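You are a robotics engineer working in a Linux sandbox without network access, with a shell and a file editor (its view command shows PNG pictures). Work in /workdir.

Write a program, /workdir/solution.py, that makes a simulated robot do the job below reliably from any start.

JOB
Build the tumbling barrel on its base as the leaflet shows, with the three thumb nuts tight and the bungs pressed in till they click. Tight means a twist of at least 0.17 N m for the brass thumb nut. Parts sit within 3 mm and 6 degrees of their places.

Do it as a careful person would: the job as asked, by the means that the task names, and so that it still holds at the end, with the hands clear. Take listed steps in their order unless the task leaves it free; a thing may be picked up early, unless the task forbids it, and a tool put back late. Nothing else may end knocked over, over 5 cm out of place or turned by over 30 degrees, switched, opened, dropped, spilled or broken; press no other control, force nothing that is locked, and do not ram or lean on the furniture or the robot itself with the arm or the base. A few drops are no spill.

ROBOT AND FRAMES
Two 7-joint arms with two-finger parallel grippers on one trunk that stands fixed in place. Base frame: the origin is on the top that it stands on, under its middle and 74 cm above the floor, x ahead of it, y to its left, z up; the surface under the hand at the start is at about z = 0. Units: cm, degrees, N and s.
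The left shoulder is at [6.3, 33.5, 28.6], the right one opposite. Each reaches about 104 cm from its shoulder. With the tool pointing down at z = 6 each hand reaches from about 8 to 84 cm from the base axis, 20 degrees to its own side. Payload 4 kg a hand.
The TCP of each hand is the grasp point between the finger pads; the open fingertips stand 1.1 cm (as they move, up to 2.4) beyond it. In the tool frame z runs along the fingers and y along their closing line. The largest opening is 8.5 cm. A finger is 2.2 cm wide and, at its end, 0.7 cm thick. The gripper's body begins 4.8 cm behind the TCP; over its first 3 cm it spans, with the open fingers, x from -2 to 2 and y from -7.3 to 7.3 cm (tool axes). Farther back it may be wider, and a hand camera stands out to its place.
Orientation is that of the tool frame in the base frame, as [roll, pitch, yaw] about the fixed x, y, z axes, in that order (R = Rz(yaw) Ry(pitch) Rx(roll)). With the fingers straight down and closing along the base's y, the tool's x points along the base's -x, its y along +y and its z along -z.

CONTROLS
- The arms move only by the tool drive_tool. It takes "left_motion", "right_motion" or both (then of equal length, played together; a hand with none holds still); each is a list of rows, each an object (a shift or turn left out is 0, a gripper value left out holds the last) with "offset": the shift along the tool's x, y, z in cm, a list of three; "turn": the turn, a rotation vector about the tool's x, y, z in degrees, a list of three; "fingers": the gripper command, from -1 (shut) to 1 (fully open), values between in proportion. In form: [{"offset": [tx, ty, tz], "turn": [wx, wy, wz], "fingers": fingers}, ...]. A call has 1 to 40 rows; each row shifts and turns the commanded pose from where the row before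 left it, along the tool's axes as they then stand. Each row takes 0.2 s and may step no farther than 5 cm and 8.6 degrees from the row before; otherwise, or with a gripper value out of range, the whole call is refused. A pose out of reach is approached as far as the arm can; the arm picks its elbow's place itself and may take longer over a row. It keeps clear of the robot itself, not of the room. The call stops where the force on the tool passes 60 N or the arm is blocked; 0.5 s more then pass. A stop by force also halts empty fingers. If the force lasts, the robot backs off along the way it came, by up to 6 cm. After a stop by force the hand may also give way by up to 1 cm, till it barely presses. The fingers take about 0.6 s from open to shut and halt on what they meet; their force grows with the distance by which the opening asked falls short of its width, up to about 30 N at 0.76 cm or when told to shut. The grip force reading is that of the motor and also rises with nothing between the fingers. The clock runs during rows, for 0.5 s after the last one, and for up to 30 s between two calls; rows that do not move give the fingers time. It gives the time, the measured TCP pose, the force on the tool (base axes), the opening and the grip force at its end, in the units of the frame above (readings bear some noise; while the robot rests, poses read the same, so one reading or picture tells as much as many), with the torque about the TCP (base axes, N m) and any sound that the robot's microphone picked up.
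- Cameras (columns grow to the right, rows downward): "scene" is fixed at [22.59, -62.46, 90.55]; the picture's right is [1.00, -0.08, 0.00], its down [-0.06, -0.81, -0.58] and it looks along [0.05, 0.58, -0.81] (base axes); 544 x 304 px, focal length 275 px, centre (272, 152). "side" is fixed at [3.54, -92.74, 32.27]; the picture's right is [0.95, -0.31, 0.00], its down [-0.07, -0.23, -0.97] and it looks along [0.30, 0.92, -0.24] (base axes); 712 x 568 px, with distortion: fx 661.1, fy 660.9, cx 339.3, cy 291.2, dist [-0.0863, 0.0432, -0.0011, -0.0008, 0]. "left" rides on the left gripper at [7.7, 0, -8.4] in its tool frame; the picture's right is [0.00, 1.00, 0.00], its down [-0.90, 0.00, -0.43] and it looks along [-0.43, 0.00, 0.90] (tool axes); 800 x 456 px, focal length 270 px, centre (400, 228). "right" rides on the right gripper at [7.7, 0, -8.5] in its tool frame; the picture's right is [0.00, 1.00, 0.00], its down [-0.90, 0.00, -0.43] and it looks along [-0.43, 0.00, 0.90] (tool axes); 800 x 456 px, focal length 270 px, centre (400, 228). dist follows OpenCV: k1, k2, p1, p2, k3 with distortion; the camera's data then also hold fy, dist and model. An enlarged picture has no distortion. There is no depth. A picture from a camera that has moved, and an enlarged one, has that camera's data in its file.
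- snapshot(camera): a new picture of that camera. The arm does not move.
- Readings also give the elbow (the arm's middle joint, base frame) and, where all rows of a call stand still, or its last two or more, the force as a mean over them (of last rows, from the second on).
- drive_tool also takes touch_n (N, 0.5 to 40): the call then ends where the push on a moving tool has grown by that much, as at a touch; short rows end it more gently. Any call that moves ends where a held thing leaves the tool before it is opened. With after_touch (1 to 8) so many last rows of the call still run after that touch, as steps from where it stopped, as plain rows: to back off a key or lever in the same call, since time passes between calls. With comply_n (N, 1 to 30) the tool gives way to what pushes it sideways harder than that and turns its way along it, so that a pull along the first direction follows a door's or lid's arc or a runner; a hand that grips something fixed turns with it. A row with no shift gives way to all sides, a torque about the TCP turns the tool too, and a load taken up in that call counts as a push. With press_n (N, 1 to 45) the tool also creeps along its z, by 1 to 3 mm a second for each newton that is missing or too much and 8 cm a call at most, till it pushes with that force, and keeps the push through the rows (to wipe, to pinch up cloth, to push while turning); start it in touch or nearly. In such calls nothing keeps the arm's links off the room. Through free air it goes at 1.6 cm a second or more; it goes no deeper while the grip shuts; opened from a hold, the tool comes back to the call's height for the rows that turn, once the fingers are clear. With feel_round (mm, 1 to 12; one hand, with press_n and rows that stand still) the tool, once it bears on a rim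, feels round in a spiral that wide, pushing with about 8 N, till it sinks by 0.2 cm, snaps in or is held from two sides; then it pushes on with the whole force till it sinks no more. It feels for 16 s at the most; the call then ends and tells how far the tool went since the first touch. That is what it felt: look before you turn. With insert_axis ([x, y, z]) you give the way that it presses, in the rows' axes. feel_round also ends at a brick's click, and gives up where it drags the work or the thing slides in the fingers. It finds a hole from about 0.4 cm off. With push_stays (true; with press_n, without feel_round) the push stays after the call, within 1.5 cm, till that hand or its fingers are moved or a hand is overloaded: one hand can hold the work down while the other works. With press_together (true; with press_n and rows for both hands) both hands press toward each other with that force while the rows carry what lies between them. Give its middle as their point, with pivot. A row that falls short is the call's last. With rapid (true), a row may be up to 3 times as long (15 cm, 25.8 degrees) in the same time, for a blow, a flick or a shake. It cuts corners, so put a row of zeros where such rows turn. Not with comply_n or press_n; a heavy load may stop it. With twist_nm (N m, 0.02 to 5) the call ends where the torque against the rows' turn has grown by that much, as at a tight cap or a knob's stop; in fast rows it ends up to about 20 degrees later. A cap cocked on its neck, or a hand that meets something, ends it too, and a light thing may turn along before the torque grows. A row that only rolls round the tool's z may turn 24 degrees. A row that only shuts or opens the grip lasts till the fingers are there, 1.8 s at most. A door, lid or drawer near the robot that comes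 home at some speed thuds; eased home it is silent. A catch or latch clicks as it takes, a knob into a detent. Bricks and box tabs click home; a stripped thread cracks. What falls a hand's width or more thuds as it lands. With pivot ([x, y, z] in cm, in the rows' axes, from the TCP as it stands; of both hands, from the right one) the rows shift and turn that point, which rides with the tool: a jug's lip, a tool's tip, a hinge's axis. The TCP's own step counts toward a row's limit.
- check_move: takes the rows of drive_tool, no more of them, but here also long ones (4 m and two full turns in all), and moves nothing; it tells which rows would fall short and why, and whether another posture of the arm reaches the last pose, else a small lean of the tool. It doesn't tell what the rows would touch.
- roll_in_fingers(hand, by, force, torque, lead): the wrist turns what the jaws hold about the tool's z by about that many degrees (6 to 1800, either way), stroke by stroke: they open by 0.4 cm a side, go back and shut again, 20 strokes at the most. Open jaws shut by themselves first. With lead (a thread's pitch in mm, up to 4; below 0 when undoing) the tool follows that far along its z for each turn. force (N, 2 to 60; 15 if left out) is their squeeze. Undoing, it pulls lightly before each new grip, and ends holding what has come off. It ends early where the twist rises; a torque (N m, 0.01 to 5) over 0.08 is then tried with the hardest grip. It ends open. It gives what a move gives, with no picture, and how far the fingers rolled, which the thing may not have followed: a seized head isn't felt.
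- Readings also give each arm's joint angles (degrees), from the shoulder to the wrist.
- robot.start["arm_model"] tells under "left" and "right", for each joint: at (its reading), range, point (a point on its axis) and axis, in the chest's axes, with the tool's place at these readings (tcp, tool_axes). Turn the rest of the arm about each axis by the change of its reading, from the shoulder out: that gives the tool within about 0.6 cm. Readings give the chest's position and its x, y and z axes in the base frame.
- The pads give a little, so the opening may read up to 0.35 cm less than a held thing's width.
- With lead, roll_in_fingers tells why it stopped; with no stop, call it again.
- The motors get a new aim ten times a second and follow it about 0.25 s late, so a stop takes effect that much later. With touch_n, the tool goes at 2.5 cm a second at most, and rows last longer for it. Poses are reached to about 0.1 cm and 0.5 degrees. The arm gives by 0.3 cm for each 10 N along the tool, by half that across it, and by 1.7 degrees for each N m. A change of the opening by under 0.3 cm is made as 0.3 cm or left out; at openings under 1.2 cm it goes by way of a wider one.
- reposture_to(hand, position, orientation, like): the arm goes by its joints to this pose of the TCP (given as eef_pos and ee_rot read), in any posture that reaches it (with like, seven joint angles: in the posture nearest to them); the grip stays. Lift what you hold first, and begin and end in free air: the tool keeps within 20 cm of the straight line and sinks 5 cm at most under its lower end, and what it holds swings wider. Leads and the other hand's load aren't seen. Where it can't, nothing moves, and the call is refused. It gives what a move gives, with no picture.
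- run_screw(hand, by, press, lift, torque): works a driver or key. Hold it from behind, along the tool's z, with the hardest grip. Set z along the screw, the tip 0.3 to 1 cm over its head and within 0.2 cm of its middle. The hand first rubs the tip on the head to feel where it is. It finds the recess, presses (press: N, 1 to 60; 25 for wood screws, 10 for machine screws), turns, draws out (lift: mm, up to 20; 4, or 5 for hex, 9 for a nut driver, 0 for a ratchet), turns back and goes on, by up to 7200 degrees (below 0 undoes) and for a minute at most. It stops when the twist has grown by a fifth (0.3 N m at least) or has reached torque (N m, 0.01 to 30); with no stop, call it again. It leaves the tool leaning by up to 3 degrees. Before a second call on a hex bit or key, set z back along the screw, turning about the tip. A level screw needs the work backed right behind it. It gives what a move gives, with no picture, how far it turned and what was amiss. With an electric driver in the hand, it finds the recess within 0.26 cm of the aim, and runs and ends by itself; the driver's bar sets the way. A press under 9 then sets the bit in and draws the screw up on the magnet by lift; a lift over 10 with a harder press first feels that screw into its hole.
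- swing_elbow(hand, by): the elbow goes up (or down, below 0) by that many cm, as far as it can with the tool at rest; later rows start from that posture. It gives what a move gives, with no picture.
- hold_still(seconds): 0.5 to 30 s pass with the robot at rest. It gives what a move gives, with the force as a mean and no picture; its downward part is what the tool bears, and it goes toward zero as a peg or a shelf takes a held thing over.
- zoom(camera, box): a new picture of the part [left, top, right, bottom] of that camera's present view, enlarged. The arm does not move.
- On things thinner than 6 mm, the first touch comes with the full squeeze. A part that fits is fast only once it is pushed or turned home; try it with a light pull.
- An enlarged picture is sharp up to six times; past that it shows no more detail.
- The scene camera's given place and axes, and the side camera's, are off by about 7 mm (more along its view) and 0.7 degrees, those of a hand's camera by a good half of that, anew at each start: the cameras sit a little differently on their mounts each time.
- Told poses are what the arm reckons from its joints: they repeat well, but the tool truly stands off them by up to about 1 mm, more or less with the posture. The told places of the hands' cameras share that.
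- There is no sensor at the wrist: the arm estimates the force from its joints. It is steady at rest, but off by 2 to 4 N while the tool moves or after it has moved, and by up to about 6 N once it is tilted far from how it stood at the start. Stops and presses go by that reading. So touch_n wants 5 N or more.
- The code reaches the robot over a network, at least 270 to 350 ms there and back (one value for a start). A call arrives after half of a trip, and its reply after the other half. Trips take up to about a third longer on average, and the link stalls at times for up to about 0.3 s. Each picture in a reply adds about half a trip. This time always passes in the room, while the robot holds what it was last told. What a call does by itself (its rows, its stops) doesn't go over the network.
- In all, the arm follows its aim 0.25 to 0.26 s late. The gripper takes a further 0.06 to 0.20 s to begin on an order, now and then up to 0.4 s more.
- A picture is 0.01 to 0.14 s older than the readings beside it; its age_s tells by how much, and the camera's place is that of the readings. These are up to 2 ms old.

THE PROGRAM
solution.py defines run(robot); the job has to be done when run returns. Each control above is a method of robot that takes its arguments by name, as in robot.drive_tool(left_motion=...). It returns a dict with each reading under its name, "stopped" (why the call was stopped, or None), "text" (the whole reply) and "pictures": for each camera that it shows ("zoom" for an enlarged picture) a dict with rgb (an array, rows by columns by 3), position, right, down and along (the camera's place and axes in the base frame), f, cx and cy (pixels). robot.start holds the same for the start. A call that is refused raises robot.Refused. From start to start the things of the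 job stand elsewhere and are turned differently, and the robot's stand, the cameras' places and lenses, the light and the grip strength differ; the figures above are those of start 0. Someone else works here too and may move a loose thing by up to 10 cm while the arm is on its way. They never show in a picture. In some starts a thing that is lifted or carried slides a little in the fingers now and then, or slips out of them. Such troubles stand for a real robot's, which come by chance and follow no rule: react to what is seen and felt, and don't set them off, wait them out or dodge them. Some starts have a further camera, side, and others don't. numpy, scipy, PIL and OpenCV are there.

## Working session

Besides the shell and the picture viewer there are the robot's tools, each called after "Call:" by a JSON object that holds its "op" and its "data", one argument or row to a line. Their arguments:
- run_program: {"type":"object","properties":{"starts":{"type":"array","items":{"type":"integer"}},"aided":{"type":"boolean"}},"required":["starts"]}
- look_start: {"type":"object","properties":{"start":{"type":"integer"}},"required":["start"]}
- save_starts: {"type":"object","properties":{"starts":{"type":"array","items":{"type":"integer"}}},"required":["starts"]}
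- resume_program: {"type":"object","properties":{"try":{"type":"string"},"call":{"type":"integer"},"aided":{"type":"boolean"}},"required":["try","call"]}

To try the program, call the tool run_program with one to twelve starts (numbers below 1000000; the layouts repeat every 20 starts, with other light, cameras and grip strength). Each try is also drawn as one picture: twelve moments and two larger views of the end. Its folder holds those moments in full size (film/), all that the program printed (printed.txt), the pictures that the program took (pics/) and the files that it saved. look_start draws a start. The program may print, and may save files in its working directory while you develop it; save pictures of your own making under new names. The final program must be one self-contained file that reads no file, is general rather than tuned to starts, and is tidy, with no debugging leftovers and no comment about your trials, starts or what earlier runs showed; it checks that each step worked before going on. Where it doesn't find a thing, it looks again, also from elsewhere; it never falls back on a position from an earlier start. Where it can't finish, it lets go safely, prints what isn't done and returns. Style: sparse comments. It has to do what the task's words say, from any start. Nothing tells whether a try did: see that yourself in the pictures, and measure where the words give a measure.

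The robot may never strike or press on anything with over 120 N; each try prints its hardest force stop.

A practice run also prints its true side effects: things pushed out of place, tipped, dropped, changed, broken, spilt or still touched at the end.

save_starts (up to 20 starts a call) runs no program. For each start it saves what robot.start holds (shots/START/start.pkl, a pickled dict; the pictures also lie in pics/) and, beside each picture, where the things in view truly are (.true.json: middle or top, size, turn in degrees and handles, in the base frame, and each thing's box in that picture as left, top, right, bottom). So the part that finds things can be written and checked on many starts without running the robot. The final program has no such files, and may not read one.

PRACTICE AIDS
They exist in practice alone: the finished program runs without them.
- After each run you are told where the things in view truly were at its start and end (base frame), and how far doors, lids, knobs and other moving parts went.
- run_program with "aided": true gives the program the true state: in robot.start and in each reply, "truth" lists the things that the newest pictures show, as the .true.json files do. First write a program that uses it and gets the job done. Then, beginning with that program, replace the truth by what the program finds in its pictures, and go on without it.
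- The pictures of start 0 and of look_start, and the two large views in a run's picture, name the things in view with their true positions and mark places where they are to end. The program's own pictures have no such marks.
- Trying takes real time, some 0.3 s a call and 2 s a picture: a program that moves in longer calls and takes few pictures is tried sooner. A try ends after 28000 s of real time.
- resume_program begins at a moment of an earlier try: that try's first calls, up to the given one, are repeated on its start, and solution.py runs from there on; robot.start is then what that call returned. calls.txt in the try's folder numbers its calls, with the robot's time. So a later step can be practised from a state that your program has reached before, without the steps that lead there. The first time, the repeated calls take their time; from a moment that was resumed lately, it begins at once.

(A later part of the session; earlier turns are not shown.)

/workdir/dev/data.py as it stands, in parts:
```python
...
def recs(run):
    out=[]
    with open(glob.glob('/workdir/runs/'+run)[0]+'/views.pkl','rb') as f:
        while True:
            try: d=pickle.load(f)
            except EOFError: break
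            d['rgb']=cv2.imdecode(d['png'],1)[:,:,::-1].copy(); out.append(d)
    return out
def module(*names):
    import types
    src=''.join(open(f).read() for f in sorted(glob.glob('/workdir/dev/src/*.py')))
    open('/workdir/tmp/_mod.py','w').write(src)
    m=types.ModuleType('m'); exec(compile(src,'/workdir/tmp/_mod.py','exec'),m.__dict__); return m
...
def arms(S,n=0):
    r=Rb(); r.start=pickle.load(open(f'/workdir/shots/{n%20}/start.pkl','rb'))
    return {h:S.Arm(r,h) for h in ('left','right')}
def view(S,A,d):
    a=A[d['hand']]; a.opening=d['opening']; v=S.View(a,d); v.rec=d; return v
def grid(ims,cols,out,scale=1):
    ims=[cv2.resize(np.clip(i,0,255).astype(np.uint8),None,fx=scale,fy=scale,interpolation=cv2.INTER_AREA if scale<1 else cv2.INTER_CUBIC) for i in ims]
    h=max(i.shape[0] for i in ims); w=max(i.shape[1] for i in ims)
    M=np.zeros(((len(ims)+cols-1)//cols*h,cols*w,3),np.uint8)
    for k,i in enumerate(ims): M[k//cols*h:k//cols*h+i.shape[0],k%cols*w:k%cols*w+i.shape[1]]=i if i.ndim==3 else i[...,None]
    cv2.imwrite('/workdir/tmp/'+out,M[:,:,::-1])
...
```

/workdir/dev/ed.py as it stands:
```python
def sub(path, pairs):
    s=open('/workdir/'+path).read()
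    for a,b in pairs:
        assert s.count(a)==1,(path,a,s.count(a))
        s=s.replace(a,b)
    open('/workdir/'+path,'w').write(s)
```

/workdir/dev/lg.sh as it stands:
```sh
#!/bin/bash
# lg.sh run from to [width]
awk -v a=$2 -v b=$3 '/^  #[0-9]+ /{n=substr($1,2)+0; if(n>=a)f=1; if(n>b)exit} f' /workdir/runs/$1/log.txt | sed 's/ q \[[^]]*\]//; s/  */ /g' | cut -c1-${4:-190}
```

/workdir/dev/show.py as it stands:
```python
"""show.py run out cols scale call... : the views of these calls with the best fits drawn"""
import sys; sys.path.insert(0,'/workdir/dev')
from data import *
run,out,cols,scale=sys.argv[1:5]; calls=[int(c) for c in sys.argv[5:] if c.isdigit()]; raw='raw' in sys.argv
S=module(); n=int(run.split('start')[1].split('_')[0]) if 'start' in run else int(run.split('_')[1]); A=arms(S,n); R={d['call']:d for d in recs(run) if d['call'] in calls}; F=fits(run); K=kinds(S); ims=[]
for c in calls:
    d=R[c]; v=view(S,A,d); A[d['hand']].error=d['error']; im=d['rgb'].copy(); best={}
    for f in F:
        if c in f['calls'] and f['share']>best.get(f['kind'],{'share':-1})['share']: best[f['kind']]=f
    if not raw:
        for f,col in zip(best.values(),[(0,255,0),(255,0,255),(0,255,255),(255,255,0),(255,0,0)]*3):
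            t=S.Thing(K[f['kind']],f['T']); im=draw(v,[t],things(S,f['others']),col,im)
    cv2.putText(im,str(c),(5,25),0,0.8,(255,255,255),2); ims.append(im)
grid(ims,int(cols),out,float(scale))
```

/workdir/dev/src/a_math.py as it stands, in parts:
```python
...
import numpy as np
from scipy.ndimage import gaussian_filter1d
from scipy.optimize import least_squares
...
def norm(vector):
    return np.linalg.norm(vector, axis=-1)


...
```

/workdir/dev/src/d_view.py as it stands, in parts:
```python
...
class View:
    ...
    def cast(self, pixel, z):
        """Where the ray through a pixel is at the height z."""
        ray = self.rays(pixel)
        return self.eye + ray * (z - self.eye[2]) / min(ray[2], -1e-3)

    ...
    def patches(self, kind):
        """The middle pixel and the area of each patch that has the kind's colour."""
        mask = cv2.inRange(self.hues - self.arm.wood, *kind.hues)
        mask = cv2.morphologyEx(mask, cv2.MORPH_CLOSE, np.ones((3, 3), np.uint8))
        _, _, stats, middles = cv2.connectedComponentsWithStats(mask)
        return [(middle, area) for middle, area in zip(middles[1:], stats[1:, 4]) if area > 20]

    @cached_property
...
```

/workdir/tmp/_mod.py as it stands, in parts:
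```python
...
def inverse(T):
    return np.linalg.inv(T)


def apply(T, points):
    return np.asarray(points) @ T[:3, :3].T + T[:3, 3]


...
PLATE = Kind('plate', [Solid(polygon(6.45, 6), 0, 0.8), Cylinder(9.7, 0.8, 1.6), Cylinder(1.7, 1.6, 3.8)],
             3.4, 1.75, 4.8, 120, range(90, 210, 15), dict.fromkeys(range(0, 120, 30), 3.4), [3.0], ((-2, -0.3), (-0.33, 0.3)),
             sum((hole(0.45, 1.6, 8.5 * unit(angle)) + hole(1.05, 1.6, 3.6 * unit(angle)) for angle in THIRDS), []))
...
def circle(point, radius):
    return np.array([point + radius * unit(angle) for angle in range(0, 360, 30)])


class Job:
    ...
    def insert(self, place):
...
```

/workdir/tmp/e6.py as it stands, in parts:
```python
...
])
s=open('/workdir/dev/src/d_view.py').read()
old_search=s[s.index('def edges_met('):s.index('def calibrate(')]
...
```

```bash
cd /workdir && cat dev/dbg.py dev/drop.py dev/res.py dev/mkres.sh dev/q3.py dev/q4.py
```

```text
import pickle as _pk, time as _time, traceback as _tb
np.set_printoptions(suppress=True, precision=2, linewidth=250)
_TRUTH, _CALLS, _TAG, _JOB = [None], [0], [''], [None]
def _wrap(robot):
    for name in ('drive_tool', 'reposture_to', 'roll_in_fingers', 'snapshot', 'zoom', 'hold_still'):
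        def make(f, name):
            def g(**kw):
                r = f(**kw)
                _CALLS[0] += 1
                if 'truth' in r: _TRUTH[0] = r['truth']
                if 'clock' in r and name not in ('snapshot', 'zoom'):
                    h = kw.get('hand') or ('left' if 'left_motion' in kw else 'right')
                    extra = [l[:110] for l in r['text'].split('\n') if not l.startswith(('left_', 'right_', 'chest', 'clock', 'left joints', 'right joints', 'truth', 'head pan', 'stops so far'))]
                    opts = {k: v for k, v in kw.items() if k not in ('insert_axis', 'left_motion', 'right_motion', 'hand', 'position', 'orientation', 'like')}
                    _log('  #%d %.0f %s %s' % (_CALLS[0], r['clock'], h[0], name[:5]), len(kw.get(h + '_motion', [])), opts or '', np.array(r[h + '_eef_pos']), np.array(r[h + '_ee_rot']), 'F', np.array(r[h + '_ft_force']), 'op', r[h + '_opening'], 'q', np.round(r[h + '_joint angles']).astype(int), extra or '', r.get('stopped') or '')
                return r
            return g
        setattr(robot, name, make(getattr(robot, name), name))
def _log(*a):
    with open('log.txt', 'a') as f: print(*a, file=f)
def _dump(name, d):
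    with open(name, 'ab') as f: _pk.dump(d, f)
_vi = View.__init__
def _vinit(self, arm, picture):
    _vi(self, arm, picture)
    d = {k: v for k, v in picture.items() if k != 'rgb'}
    job = _JOB[0]
    d.update(png=cv2.imencode('.jpg', np.asarray(picture['rgb'])[:, :, ::-1], [cv2.IMWRITE_JPEG_QUALITY, 96, cv2.IMWRITE_JPEG_SAMPLING_FACTOR, cv2.IMWRITE_JPEG_SAMPLING_FACTOR_444])[1],
             hand=arm.name, opening=arm.opening, tag=_TAG[0], truth=_TRUTH[0], call=_CALLS[0], error=arm.error, T=arm.T, holds=list(arm.holds) if arm.load else None, load=(arm.load.kind.name, arm.load.T) if arm.load else None, wood=arm.wood,
             world={k: [(t.kind.name, t.T) for t in getattr(job, k)] for k in ('fixed', 'built', 'loose')} if job else None)
    self.call = _CALLS[0]
    _dump('views.pkl', d)
View.__init__ = _vinit
def _pose(T): return '%s yaw %.1f lean %.1f' % (T[:3, 3], heading(T[:, 0]), lean(T))
def _true(kind, T):
    if not _TRUTH[0]: return ''
    c = apply(T, [0, 0, kind.height / 2])
    t = min((t for t in _TRUTH[0] if kind.name in t['name']), key=lambda t: norm(np.array(t['centre']) - c), default=None)
    return 'ERR %s tilt %s' % (c - t['centre'], t['tilt']) if t and norm(np.array(t['centre']) - c) < 4 else ''
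_fit, _best, _depth = fit, ranked_fits, [0]
def fit(thing, views, spread, others=(), pivot=None):
    T, share = _fit(thing, views, spread, others, pivot)
    _dump('fits.pkl', dict(calls=[v.call for v in views], kind=thing.kind.name, T0=thing.T, spread=spread, T=T, share=share, pivot=pivot, tag=_TAG[0], errors=[v.arm.error for v in views],
                           others=[(o.kind.name, o.T) for o in others if o is not thing]))
    if _depth[0]: _SH.append(share)
    elif _TAG[0] != 'calibrate': _log('    fit', [v.call for v in views], _TAG[0], thing.kind.name, '%.2f' % share, _pose(T), 'moved', T[:3, 3] - thing.T[:3, 3], _true(thing.kind, T))
    return T, share
_SH = []
def ranked_fits(kind, guesses, views, others, pivot=None):
    _depth[0] += 1; _SH.clear()
    out = _best(kind, guesses, views, others, pivot); T, share = out[0] if out else (None, 0.0)
    _depth[0] -= 1
    _log('    best', [v.call for v in views], _TAG[0], kind.name, '%.2f' % share, np.array(_SH[:8]), *([_pose(T), 'moved', T[:3, 3] - guesses[0][0][:3, 3], _true(kind, T)] if guesses else []))
    return out
def _trace(name):
    f = getattr(Job, name)
    def g(self, *a, **k):
        old, _TAG[0], _JOB[0] = _TAG[0], name, self
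        show = lambda x: x.name if isinstance(x, (Kind, Arm)) else x.kind.name + ' ' + _pose(x.T) if isinstance(x, Thing) else _pose(x) if isinstance(x, np.ndarray) and x.shape == (4, 4) else ''
        if name not in ('watch',): _log('>' if name != 'mount' else '=====', name, *map(show, a), 'cpu %.0f' % _time.process_time())
        try:
            r = f(self, *a, **k)
            if name == 'calibrate': _log('  error', self.arm.error[:3, 3], rotation(self.arm.error), 'base', _pose(self.base.T), self.arm.wood, r)
            if name in ('examine', 'restage', 'shove', 'tip_up'): _log('  ->', name, bool(r), 'cpu %.0f' % _time.process_time())
            if name == 'survey': _log('  loose', [(t.kind.name, t.T[:2, 3].round(1).tolist()) for t in self.loose[13:]])
            if name == 'watch': _log('  watch off', (r[0].tool @ self.arm.load.T)[:3, 3] - r[1][:3, 3], 'rot', rotation(r[0].tool @ self.arm.load.T @ inverse(r[1])))
            return r
        except (Setback, Trouble) as e:
            _log('!!!', name, type(e).__name__, e); raise
        finally:
            _TAG[0] = old
    setattr(Job, name, g)
for _n in ('survey', 'calibrate', 'measure_rack', 'examine', 'take', 'restage', 'put_down', 'watch', 'insert', 'settle', 'fasten', 'check', 'mount', 'shove', 'tip_up', 'approach'):
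    if hasattr(Job, _n): _trace(_n)
_search = Job.search
def _s(self, kind, points):
    _log('> search', kind.name, points, 'cpu %.0f' % _time.process_time()); _TAG[0] = 'search'
    yield from _search(self, kind, points)
Job.search = _s
_run = run
def run(robot):
    _wrap(robot)
    try:
        _run(robot)
    finally:
        if _TRUTH[0]: _log('ALL', [(t['name'][-5:], t['centre'], t['tilt']) for t in _TRUTH[0]])

_P = dict(axle=0.5, vane=0.35, stave=0.3, tube=0.35, plate=0.5, nut=0.25, bung=0.25)
_run2, _mount, _N = run, Job.mount, [0]
def _go_on(self, kind, place):
    _N[0] += 1
    if _CALLS[0] > 1300: raise Trouble('call cap')
    try:
        _mount(self, kind, place)
    except Trouble as e:
        print('GAVE UP', kind.name, e); _log('GAVE UP', kind.name, e, [(t['centre'], t['tilt']) for t in _TRUTH[0] or [] if kind.name in t['name']])
        raise
Job.mount = _go_on
def run(robot):
    rng = np.random.default_rng(int(abs(robot.start['pictures']['scene']['position'][0]) * 1e4) + 1)
    f, seen = robot.drive_tool, set()
    def g(**kw):
        job = _JOB[0]
        if _CALLS[0] > 1600: raise SystemExit('call cap')
        key = 'left_motion' if 'left_motion' in kw else 'right_motion'
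        rows = kw[key]
        if job and job.arm.load and len(kw) == 1 and len(rows) > 5 and _TAG[0] == 'insert' and _N[0] not in seen:
            seen.add(_N[0])
            if rng.random() < _P[job.arm.load.kind.name]:
                k = int(rng.integers(1, len(rows)))
                rows = rows[:k + 2] + [{} for _ in range(max(0, k + 2 - len(rows)))]
                rows[k]['fingers'] = float((job.arm.opening + 0.8) / 4.26 - 1)
                _log('DROPPED', job.arm.load.kind.name, 'row', k, 'of', len(kw[key]))
                f(**{key: rows})
                r = f(**{key: [{}, {}, {'fingers': -1}, {}, {}]})
                r['stopped'] = 'dropped'
                return r
        return f(**kw)
    robot.drive_tool = g
    _run2(robot)

# dev overlay: goes on from the state recorded in an earlier try; _FROM = (run, call of the record)
def _restore(robot):
    src, call = _FROM
    n, recs = int(src.split('start')[1]), []
    with open('/workdir/runs/%s/views.pkl' % src, 'rb') as f:
        while not recs or recs[-1]['call'] < call: recs.append(_pk.load(f))
    robot.start = _pk.load(open('/workdir/shots/%d/start.pkl' % (n % 20), 'rb'))
    job, rec = Job(robot), recs[-1]
    K = {k.name: k for k in globals().values() if isinstance(k, Kind)}
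    K['mast'] = K['shoulder'] = K['column']; K['fittings'] = K['strip']
    for k in ('fixed', 'built', 'loose'): setattr(job, k, [Thing(K[a], T) for a, T in rec['world'][k]])
    job.base, job.rack = job.built[0], job.fixed[3]; job.station = job.rack.T @ shift(y=-18)
    job.fixed[5:] = [Thing(STRIP, job.station), Thing(WALL, job.station), *(Thing(NEXT_BENCH, job.station @ shift(y=y)) for y in (80, -100))]
    import re
    text = open('/workdir/runs/%s/log.txt' % src).read()
    for arm in job.arms:
        m = re.search(r'> calibrate %s.*?  error \[(.*?)\] \[(.*?)\] base .*? lean [\d.]+ (None|\[(.*?)\]) (\w+)' % arm.name, text, re.S)
        if m and m[5] == 'True':
            v = lambda t: np.array(t.split(), float)
            arm.error, arm.wood = shift(*v(m[1])) @ turn(v(m[2])), v(m[4]); job.able.append(arm)
        if arm.name == rec['hand']: job.arm = arm
    reply = robot.hold_still(seconds=0.5)
    for arm in job.arms: arm.read(reply); arm.aim = arm.T
    for part in job.loose: part.doubted = lean(part.T) > 8
    job.loose = [p for p in job.loose if not any(p.kind is q.kind and q is not p and norm(p.at() - q.at()) < 0 for q in job.loose)]
    _JOB[0] = job
    return job
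def run(robot):
    _wrap(robot)
    job = _restore(robot)
    job.rise()
    f = robot.drive_tool
    def g(**kw):
        if _CALLS[0] > 400: raise SystemExit('call cap')
        return f(**kw)
    robot.drive_tool = g
    try:
        todo = [(kind, place) for kind, places in STEPS for place in places if not job.filled(kind, place)]
        for kind, place in todo[:_COUNT]: job.mount(kind, place)
        print('done')
    except Trouble as e: print('GAVE UP', e)
    _log('ALL', [(t['name'][-5:], t['centre'], t['tilt']) for t in _TRUTH[0] or []])
#!/bin/bash
# mkres.sh run call mounts
cd /workdir; echo "_FROM, _COUNT = ('$1', $2), $3" > tmp/from.py; ./mk.sh dev/dbg.py tmp/from.py dev/res.py
"""q3.py run call x y: why a part has no pinch"""
import sys,time,re,collections; sys.path.insert(0,'/workdir/dev')
from data import *
S=module(); K=kinds(S)
def state(run,call,xy):
    n=int(run.split('start')[1]); J=job_at(S,n,some(run,[call])[call])
    return J,min(J.loose,key=lambda t:S.norm(t.at()[:2]-xy))
if __name__=='__main__':
    J,part=state(sys.argv[1],int(sys.argv[2]),np.array(sys.argv[3:5],float)); kind=part.kind
    print(kind.name,part.at()-J.base.T[:3,3],'z axis',part.T[:3,2],'y axis',part.T[:3,1]); rows=[]
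    for (cost,F,width,give,rest),arm,station in S.product(J.pinches(part),J.able,kind.stations):
        F=part.T@S.shift(z=station)@F
        for depth in (1.2,.8,.55,.33,.18,0):
            T=S.shift(z=abs(F[2,2])+0.8*abs(F[2,0])-depth)@F@S.shift(z=1-S.tip(width)); opening=min(round(width+1.1+max(depth,0.8)*give/22,1),S.WIDE)
            pts=S.apply(T,S.hand_points(opening))
            if pts[:,2].min()<0.03 or arm.strain(T)==np.inf: continue
            d=sorted((round(t.distance(pts),2),t.kind.name) for t in J.things)
            rows.append((d[0][0],arm.name,width,'pitch %.0f'%(180-S.lean(T)),'st %.1f'%station,depth,[(float(a),b) for a,b in d[:3]]))
    for r in sorted(rows,key=lambda r:-r[0])[:6]: print(*r[1:])
    print(len(rows))
"""q4.py run call x y: regrip plan for the part near x y"""
import sys,time; sys.path.insert(0,'/workdir/dev')
from q3 import *
J,part=state(sys.argv[1],int(sys.argv[2]),np.array(sys.argv[3:5],float)); kind=part.kind
place=[p for k,ps in S.STEPS if k is kind for p in ps if not J.filled(k,p)][0]; goal=J.base.T@place
t=time.time(); spots=J.spots(part,goal); print(kind.name,part.at(),'lean',S.lean(part.T),'spots',len(spots),time.time()-t)
plan=J.regrip(part,spots); print(time.time()-t)
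if plan:
    arm,G,w,op=plan; T=part.T@G; print(arm.name,T[:3,3],'pitch',180-S.lean(T),w,op)
    for c,r in sorted(kind.rests(kind.righted(G,w)),key=lambda r:r[0]):
        print('rest %.1f'%c,'lean',round(S.lean(r)),'pitch',round(180-S.lean(r@G)),[round(c,1) for c,_ in S.islice(J.landings(arm,part,G,w,r,spots),3)])
```

```bash
cd /workdir && dev/lg.sh 044_start211 645 665 220 | head -70; python3 dev/show.py 044_start211 a.png 2 0.8 651 653 655 657 raw
```

```text
 #645 1716 r drive 1 [ 54.61 -28.81 2.92] [-178. -1.2 -62.5] F [-2.8 0. 0.4] op 2.49 
 #646 1718 r drive 5 {'touch_n': np.float64(12.4)} [ 54.67 -28.84 5.43] [-178. -1.2 -62.5] F [-2.2 0.3 -0.3] op 2.49 
> insert [-7.36 -4.25 11.6 ] yaw -150.0 lean 0.0 cpu 206
DROPPED nut row 19 of 30
 #647 1727 r drive 30 [38.33 -8.65 19.45] [179.5 -0.8 74.1] F [-0.2 -0.3 -0.8] op 0.0 dropped
!!! insert Setback it slipped out of the fingers
 #648 1729 r drive 3 [38.38 -8.61 21.47] [179.5 -0.8 74.1] F [-3. -0.9 -1.3] op 0.0 
 #649 1730 r drive 1 [38.37 -8.61 21.97] [179.4 -0.8 74.1] F [-2.3 -0.2 -0.5] op 0.0 
> search nut [38.35 -8.65 4. ] cpu 208
 #650 1734 r drive 16 [38.41 -8.67 23.96] [179.8 -0.1 -30.1] F [-0.3 -0.8 -0.1] op 8.51 
> examine nut [ 42.23 -17.95 -0. ] yaw 0.0 lean 0.0 cpu 208
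 #652 1740 r drive 18 [ 42.23 -17.99 9.75] [-179.9 0.2 90. ] F [-1.5 -1.9 0.1] op 8.51 
 #654 1745 r drive 18 [ 42.25 -17.96 9.71] [179.9 0.1 -30.3] F [-2.9 -1.3 -0.2] op 8.51 
 best [653, 655] examine nut 0.34 [0.46 0.34 0.47 0.37 0.47] [ 42.11 -17.99 -0.41] yaw -0.0 lean 0.0 moved [-0.11 -0.04 -0.41] ERR [ 0.81 1.41 -0.46] tilt 0
 best [653, 655] examine nut 0.40 [0.38 0.4 0.38 0.36 0.39 0.38 0.35 0.37] [ 41.96 -17.57 0.02] yaw 1.6 lean 22.8 moved [0.09 0.4 0.04] ERR [ 0.79 1.57 -0.08] tilt 0
 #656 1756 r drive 11 [ 42.27 -21.18 9.18] [180. 19.8 -90.1] F [-1.7 -0.1 0.4] op 8.51 
 best [653, 655, 657] examine nut 0.40 [0.4 0.34 0.39 0.36 0.46] [ 42.48 -17.36 -0.21] yaw 0.8 lean 1.9 moved [ 0.25 0.59 -0.21] ERR [ 1.19 2.06 -0.26] tilt 0
 best [653, 655, 657] examine nut 0.38 [0.36 0.38 0.34 0.36 0.33 0.39 0.38 0.35] [ 41.99 -17.52 0.15] yaw 4.3 lean 29.8 moved [0.14 0.43 0.13] ERR [0.91 1.58 0.01] tilt 0
 #658 1770 r drive 18 [ 47.07 -15.2 15.71] [180. 20. 29.8] F [-2.7 -0.2 0. ] op 8.51 
 best [653, 655, 657, 659] examine nut 0.35 [0.4 0.34 0.39 0.35 0.4 ] [ 42.37 -17.67 1.67] yaw 0.0 lean 180.0 moved [0.15 0.28 1.67] ERR [1.07 1.73 0.12] tilt 0
 best [653, 655, 657, 659] examine nut 0.37 [0.36 0.34 0.37 0.37 0.33 0.35 0.39 0.34] [ 41.73 -17.76 0.14] yaw 1.2 lean 31.6 moved [-0.1 0.19 0.08] ERR [ 0.76 1.42 -0.02] tilt 0
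 -> examine False cpu 239
> search nut [36.45 0. 3.96] cpu 239
 #660 1787 r drive 11 [36.52 -0. 23.89] [179.7 -0.1 -29.9] F [-0.7 -0.4 0.2] op 8.51 
 #662 1793 r drive 22 [36.53 0.03 23.89] [-179.9 0.2 119.8] F [-2.6 0.2 0.5] op 8.51 
> examine nut [38.26 -9.37 11.6 ] yaw 0.0 lean 0.0 cpu 240
 #664 1798 r drive 22 [38.26 -9.33 21.27] [179.9 0. -30.2] F [-1.8 0.9 0.2] op 8.51 
```

View /workdir/tmp/a.png

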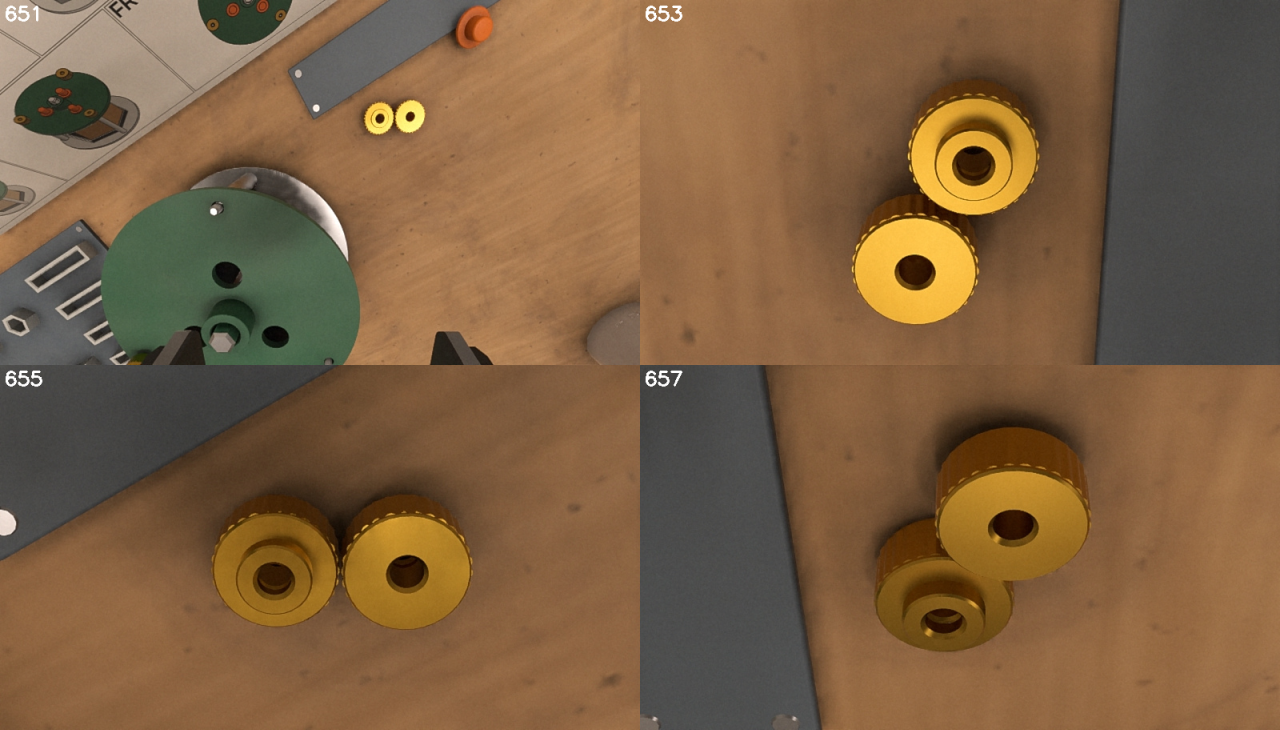

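```bash
cd /workdir && cat > tmp/e1.py <<'EOF'
import sys; sys.path.insert(0,'/workdir/dev')
from ed import sub
sub('dev/src/d_view.py',[('''        """The middle pixel and the area of each patch that has the kind's colour."""
        mask = cv2.inRange(self.hues - self.arm.wood, *kind.hues)
        mask = cv2.morphologyEx(mask, cv2.MORPH_CLOSE, np.ones((3, 3), np.uint8))
        _, _, stats, middles = cv2.connectedComponentsWithStats(mask)
        return [(middle, area) for middle, area in zip(middles[1:], stats[1:, 4]) if area > 20]
''','''        """The middle pixel and the area of each patch that has the kind's colour; discs that touch count singly."""
        mask = cv2.inRange(self.hues - self.arm.wood, *kind.hues)
        mask = cv2.morphologyEx(mask, cv2.MORPH_CLOSE, np.ones((3, 3), np.uint8))
        _, labels, stats, middles = cv2.connectedComponentsWithStats(mask)
        for label in 1 + np.flatnonzero(stats[1:, 4] > 20):
            depth, area = cv2.distanceTransform(np.uint8(binary_fill_holes(labels == label)), cv2.DIST_L2, 3), stats[label, 4]
            cores = cv2.connectedComponentsWithStats(np.uint8(depth > 0.8 * depth.max()))[3][1:]
            discs = len(cores) > 1 and 2.4 < area / len(cores) / depth.max() ** 2 < 5
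            yield from ((core, area / len(cores)) for core in cores) if discs else [(middles[label], area)]
''')])
sub('dev/src/a_math.py',[('from scipy.ndimage import gaussian_filter1d','from scipy.ndimage import binary_fill_holes, gaussian_filter1d')])
EOF
python3 tmp/e1.py; cat > tmp/t1.py <<'EOF'
import sys,time; sys.path.insert(0,'/workdir/dev')
from data import *
S=module(); ims=[]; tot=0; t0=time.time(); cpu=0
for run in sys.argv[1:]:
    n=int(run.split('start')[1]); A=arms(S,n)
    for d in recs(run):
        if d['wood'] is None or d['tag'] not in ('examine','search','survey','mount',''): continue
        v=view(S,A,d); v.arm.wood=d['wood']; v.arm.error=d['error']; v.hues
        for kind in (S.NUT,S.BUNG,S.PLATE):
            t=time.time(); P=list(v.patches(kind)); cpu+=time.time()-t; tot+=len(P)
            for (p,a),(q,b) in zip(P,P[1:]):
                if a==b and isinstance(a,float):
                    im=d['rgb'].copy()
                    for r in (p,q): cv2.circle(im,tuple(int(c) for c in r),3,(255,0,255),-1)
                    m=((p+q)/2).astype(int); r=int(max(30,1.6*np.linalg.norm(p-q))); im=cv2.copyMakeBorder(im,r,r,r,r,0)[m[1]:m[1]+2*r,m[0]:m[0]+2*r]
                    im=cv2.resize(im,(160,160)); cv2.putText(im,f'{n} {d["call"]} {kind.name}',(2,14),0,0.45,(255,255,255),1); ims.append(im)
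print(tot,len(ims),cpu,time.time()-t0); grid(ims[:64],8,'a.png')
EOF
python3 tmp/t1.py 044_start211 044_start210 044_start214 042_start200 042_start203
```

```text
3266 313 49.27448225021362 63.83219289779663
```

View /workdir/tmp/a.png

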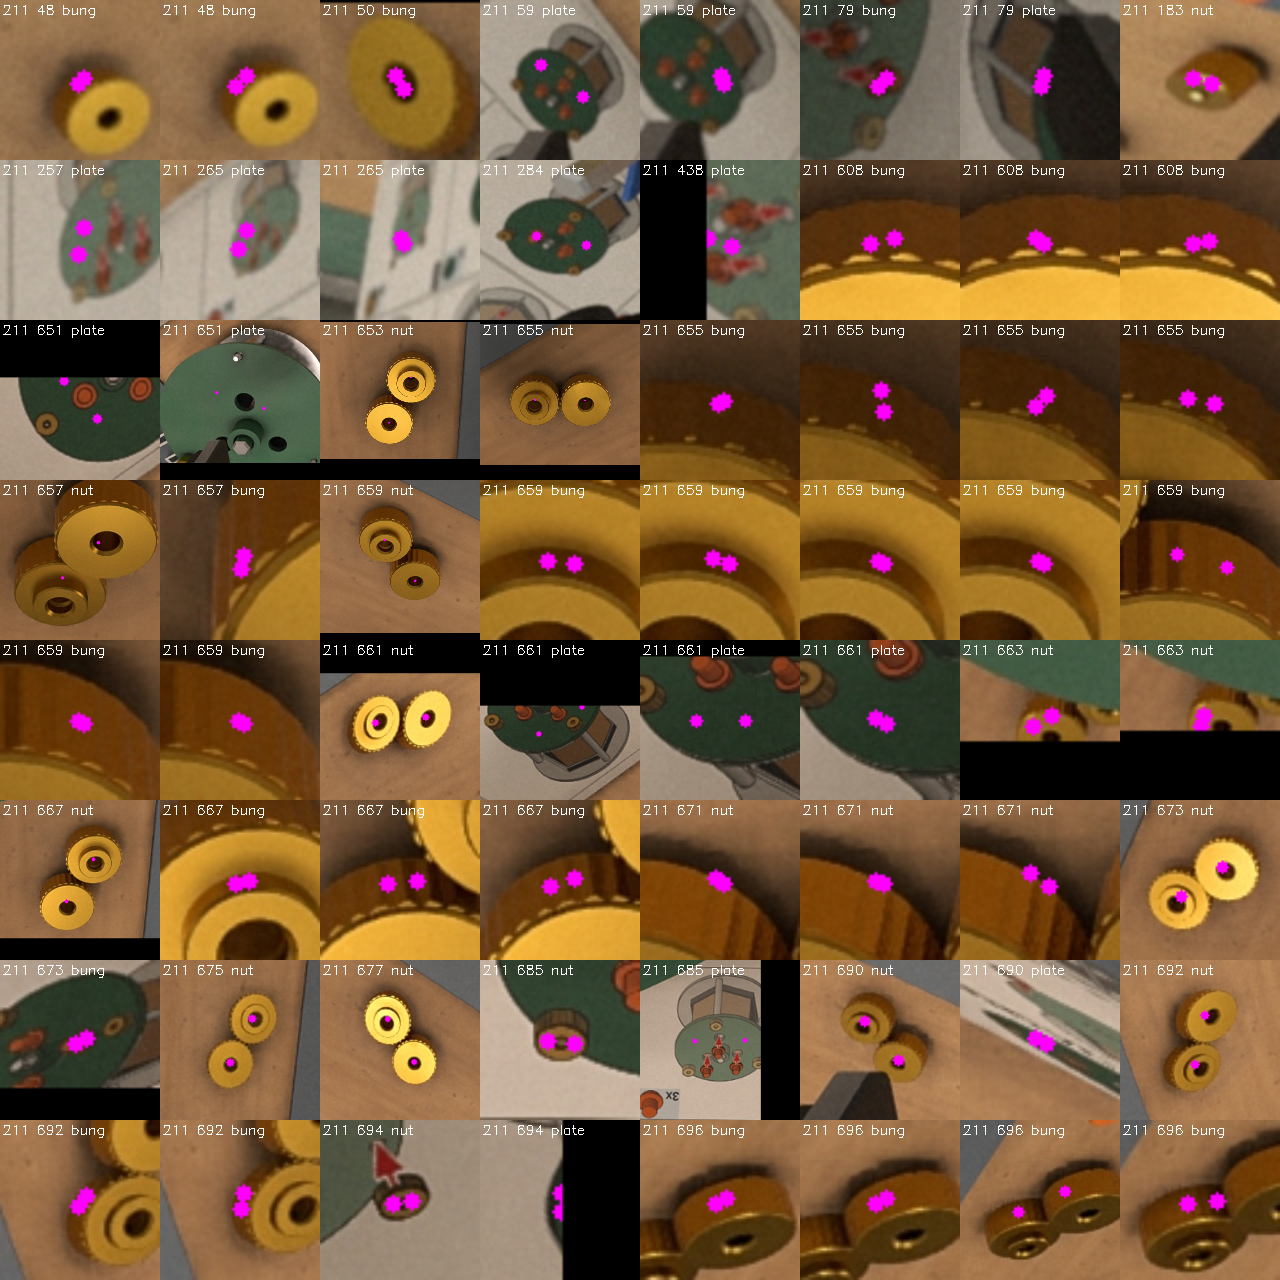

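```bash
cd /workdir && cat > tmp/e1.py <<'EOF'
import sys; sys.path.insert(0,'/workdir/dev')
from ed import sub
sub('dev/src/d_view.py',[('''        for label in 1 + np.flatnonzero(stats[1:, 4] > 20):
            depth, area = cv2.distanceTransform(np.uint8(binary_fill_holes(labels == label)), cv2.DIST_L2, 3), stats[label, 4]
            cores = cv2.connectedComponentsWithStats(np.uint8(depth > 0.8 * depth.max()))[3][1:]
            discs = len(cores) > 1 and 2.4 < area / len(cores) / depth.max() ** 2 < 5
            yield from ((core, area / len(cores)) for core in cores) if discs else [(middles[label], area)]
''','''        for label in 1 + np.flatnonzero(stats[1:, 4] > 20):
            area, cores = stats[label, 4], []
            if area > 300 and kind is not PLATE:
                depth = cv2.distanceTransform(np.uint8(binary_fill_holes(labels == label)), cv2.DIST_L2, 3)
                cores = cv2.connectedComponentsWithStats(np.uint8(depth > 0.8 * depth.max()))[3][1:]
            discs = len(cores) > 1 and 2.4 < area / len(cores) / depth.max() ** 2 < 5
            yield from ((core, area / len(cores)) for core in cores) if discs else [(middles[label], area)]
''')])
EOF
python3 tmp/e1.py; python3 tmp/t1.py 044_start211 044_start210 044_start214 042_start200 042_start203 044_start213 044_start212
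```

```text
3851 138 25.283406257629395 46.02891659736633
```

View /workdir/tmp/a.png

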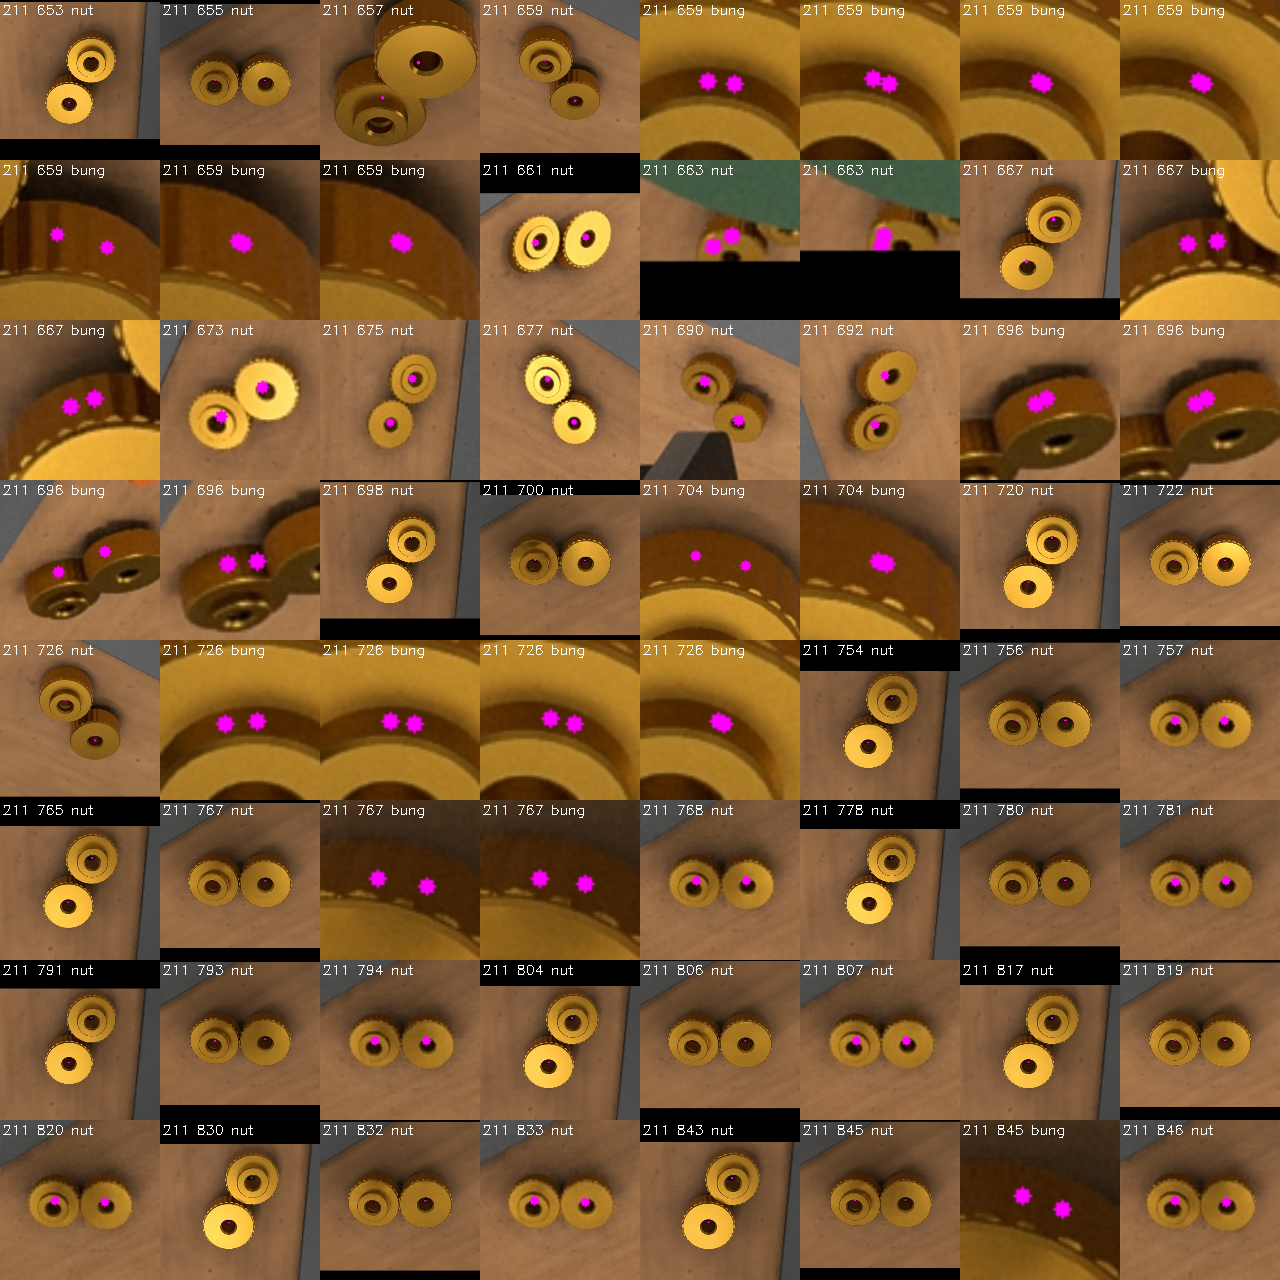

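```bash
cd /workdir && sed -i 's/if a==b and isinstance(a,float):/if a==b and isinstance(a,float) and (S.sum_ok(v,kind,p) if hasattr(S,"sum_ok") else True):/' tmp/t1.py && python3 tmp/t1.py 044_start210 044_start214 042_start200 042_start203 044_start213 044_start212 034_start121 042_start207
```

```text
2784 42 22.39305591583252 43.766886949539185
```

View /workdir/tmp/a.png

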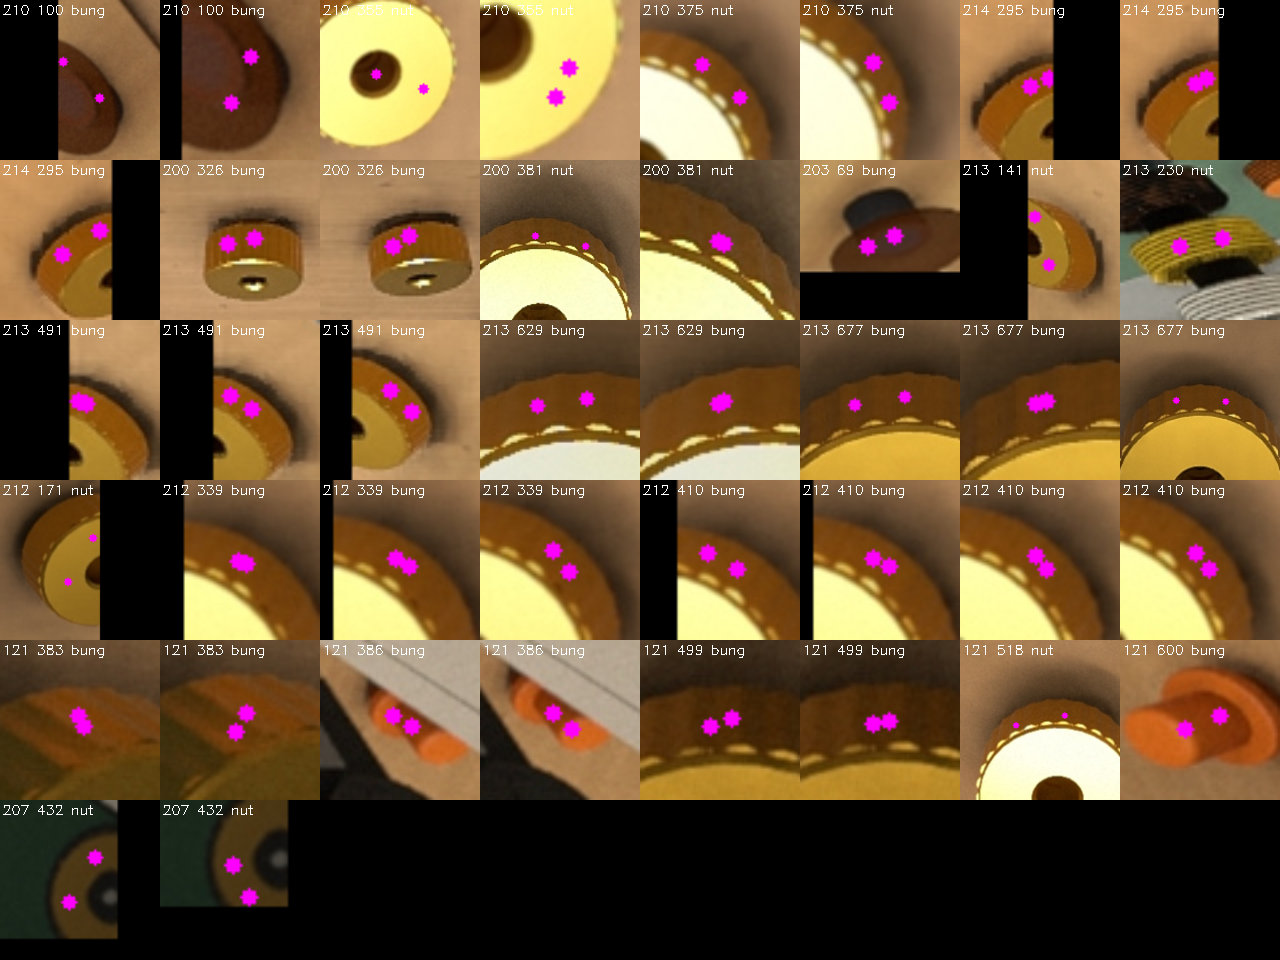

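```bash
cd /workdir && cat > tmp/e1.py <<'EOF'
import sys; sys.path.insert(0,'/workdir/dev')
from ed import sub
sub('dev/src/d_view.py',[('''            area, cores = stats[label, 4], []
            if area > 300 and kind is not PLATE:
                depth = cv2.distanceTransform(np.uint8(binary_fill_holes(labels == label)), cv2.DIST_L2, 3)
                cores = cv2.connectedComponentsWithStats(np.uint8(depth > 0.8 * depth.max()))[3][1:]
            discs = len(cores) > 1 and 2.4 < area / len(cores) / depth.max() ** 2 < 5
            yield from ((core, area / len(cores)) for core in cores) if discs else [(middles[label], area)]
''','''            area, cores = stats[label, 4], []
            radius = kind.radius * self.f / apply(inverse(self.camera), self.cast(middles[label], 1))[2]
            if area > 4 * radius ** 2 and kind is not PLATE:
                depth = cv2.distanceTransform(np.uint8(binary_fill_holes(labels == label)), cv2.DIST_L2, 3)
                cores = cv2.connectedComponentsWithStats(np.uint8(depth > 0.8 * max(radius, depth.max())))[3][1:]
            yield from ((core, area / len(cores)) for core in cores) if len(cores) > 1 else [(middles[label], area)]
''')])
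EOF
python3 tmp/e1.py; python3 tmp/t1.py 044_start210 044_start214 042_start200 042_start203 044_start213 044_start212 034_start121 042_start207 044_start211
```

```text
4348 92 17.142292261123657 44.55449914932251
```

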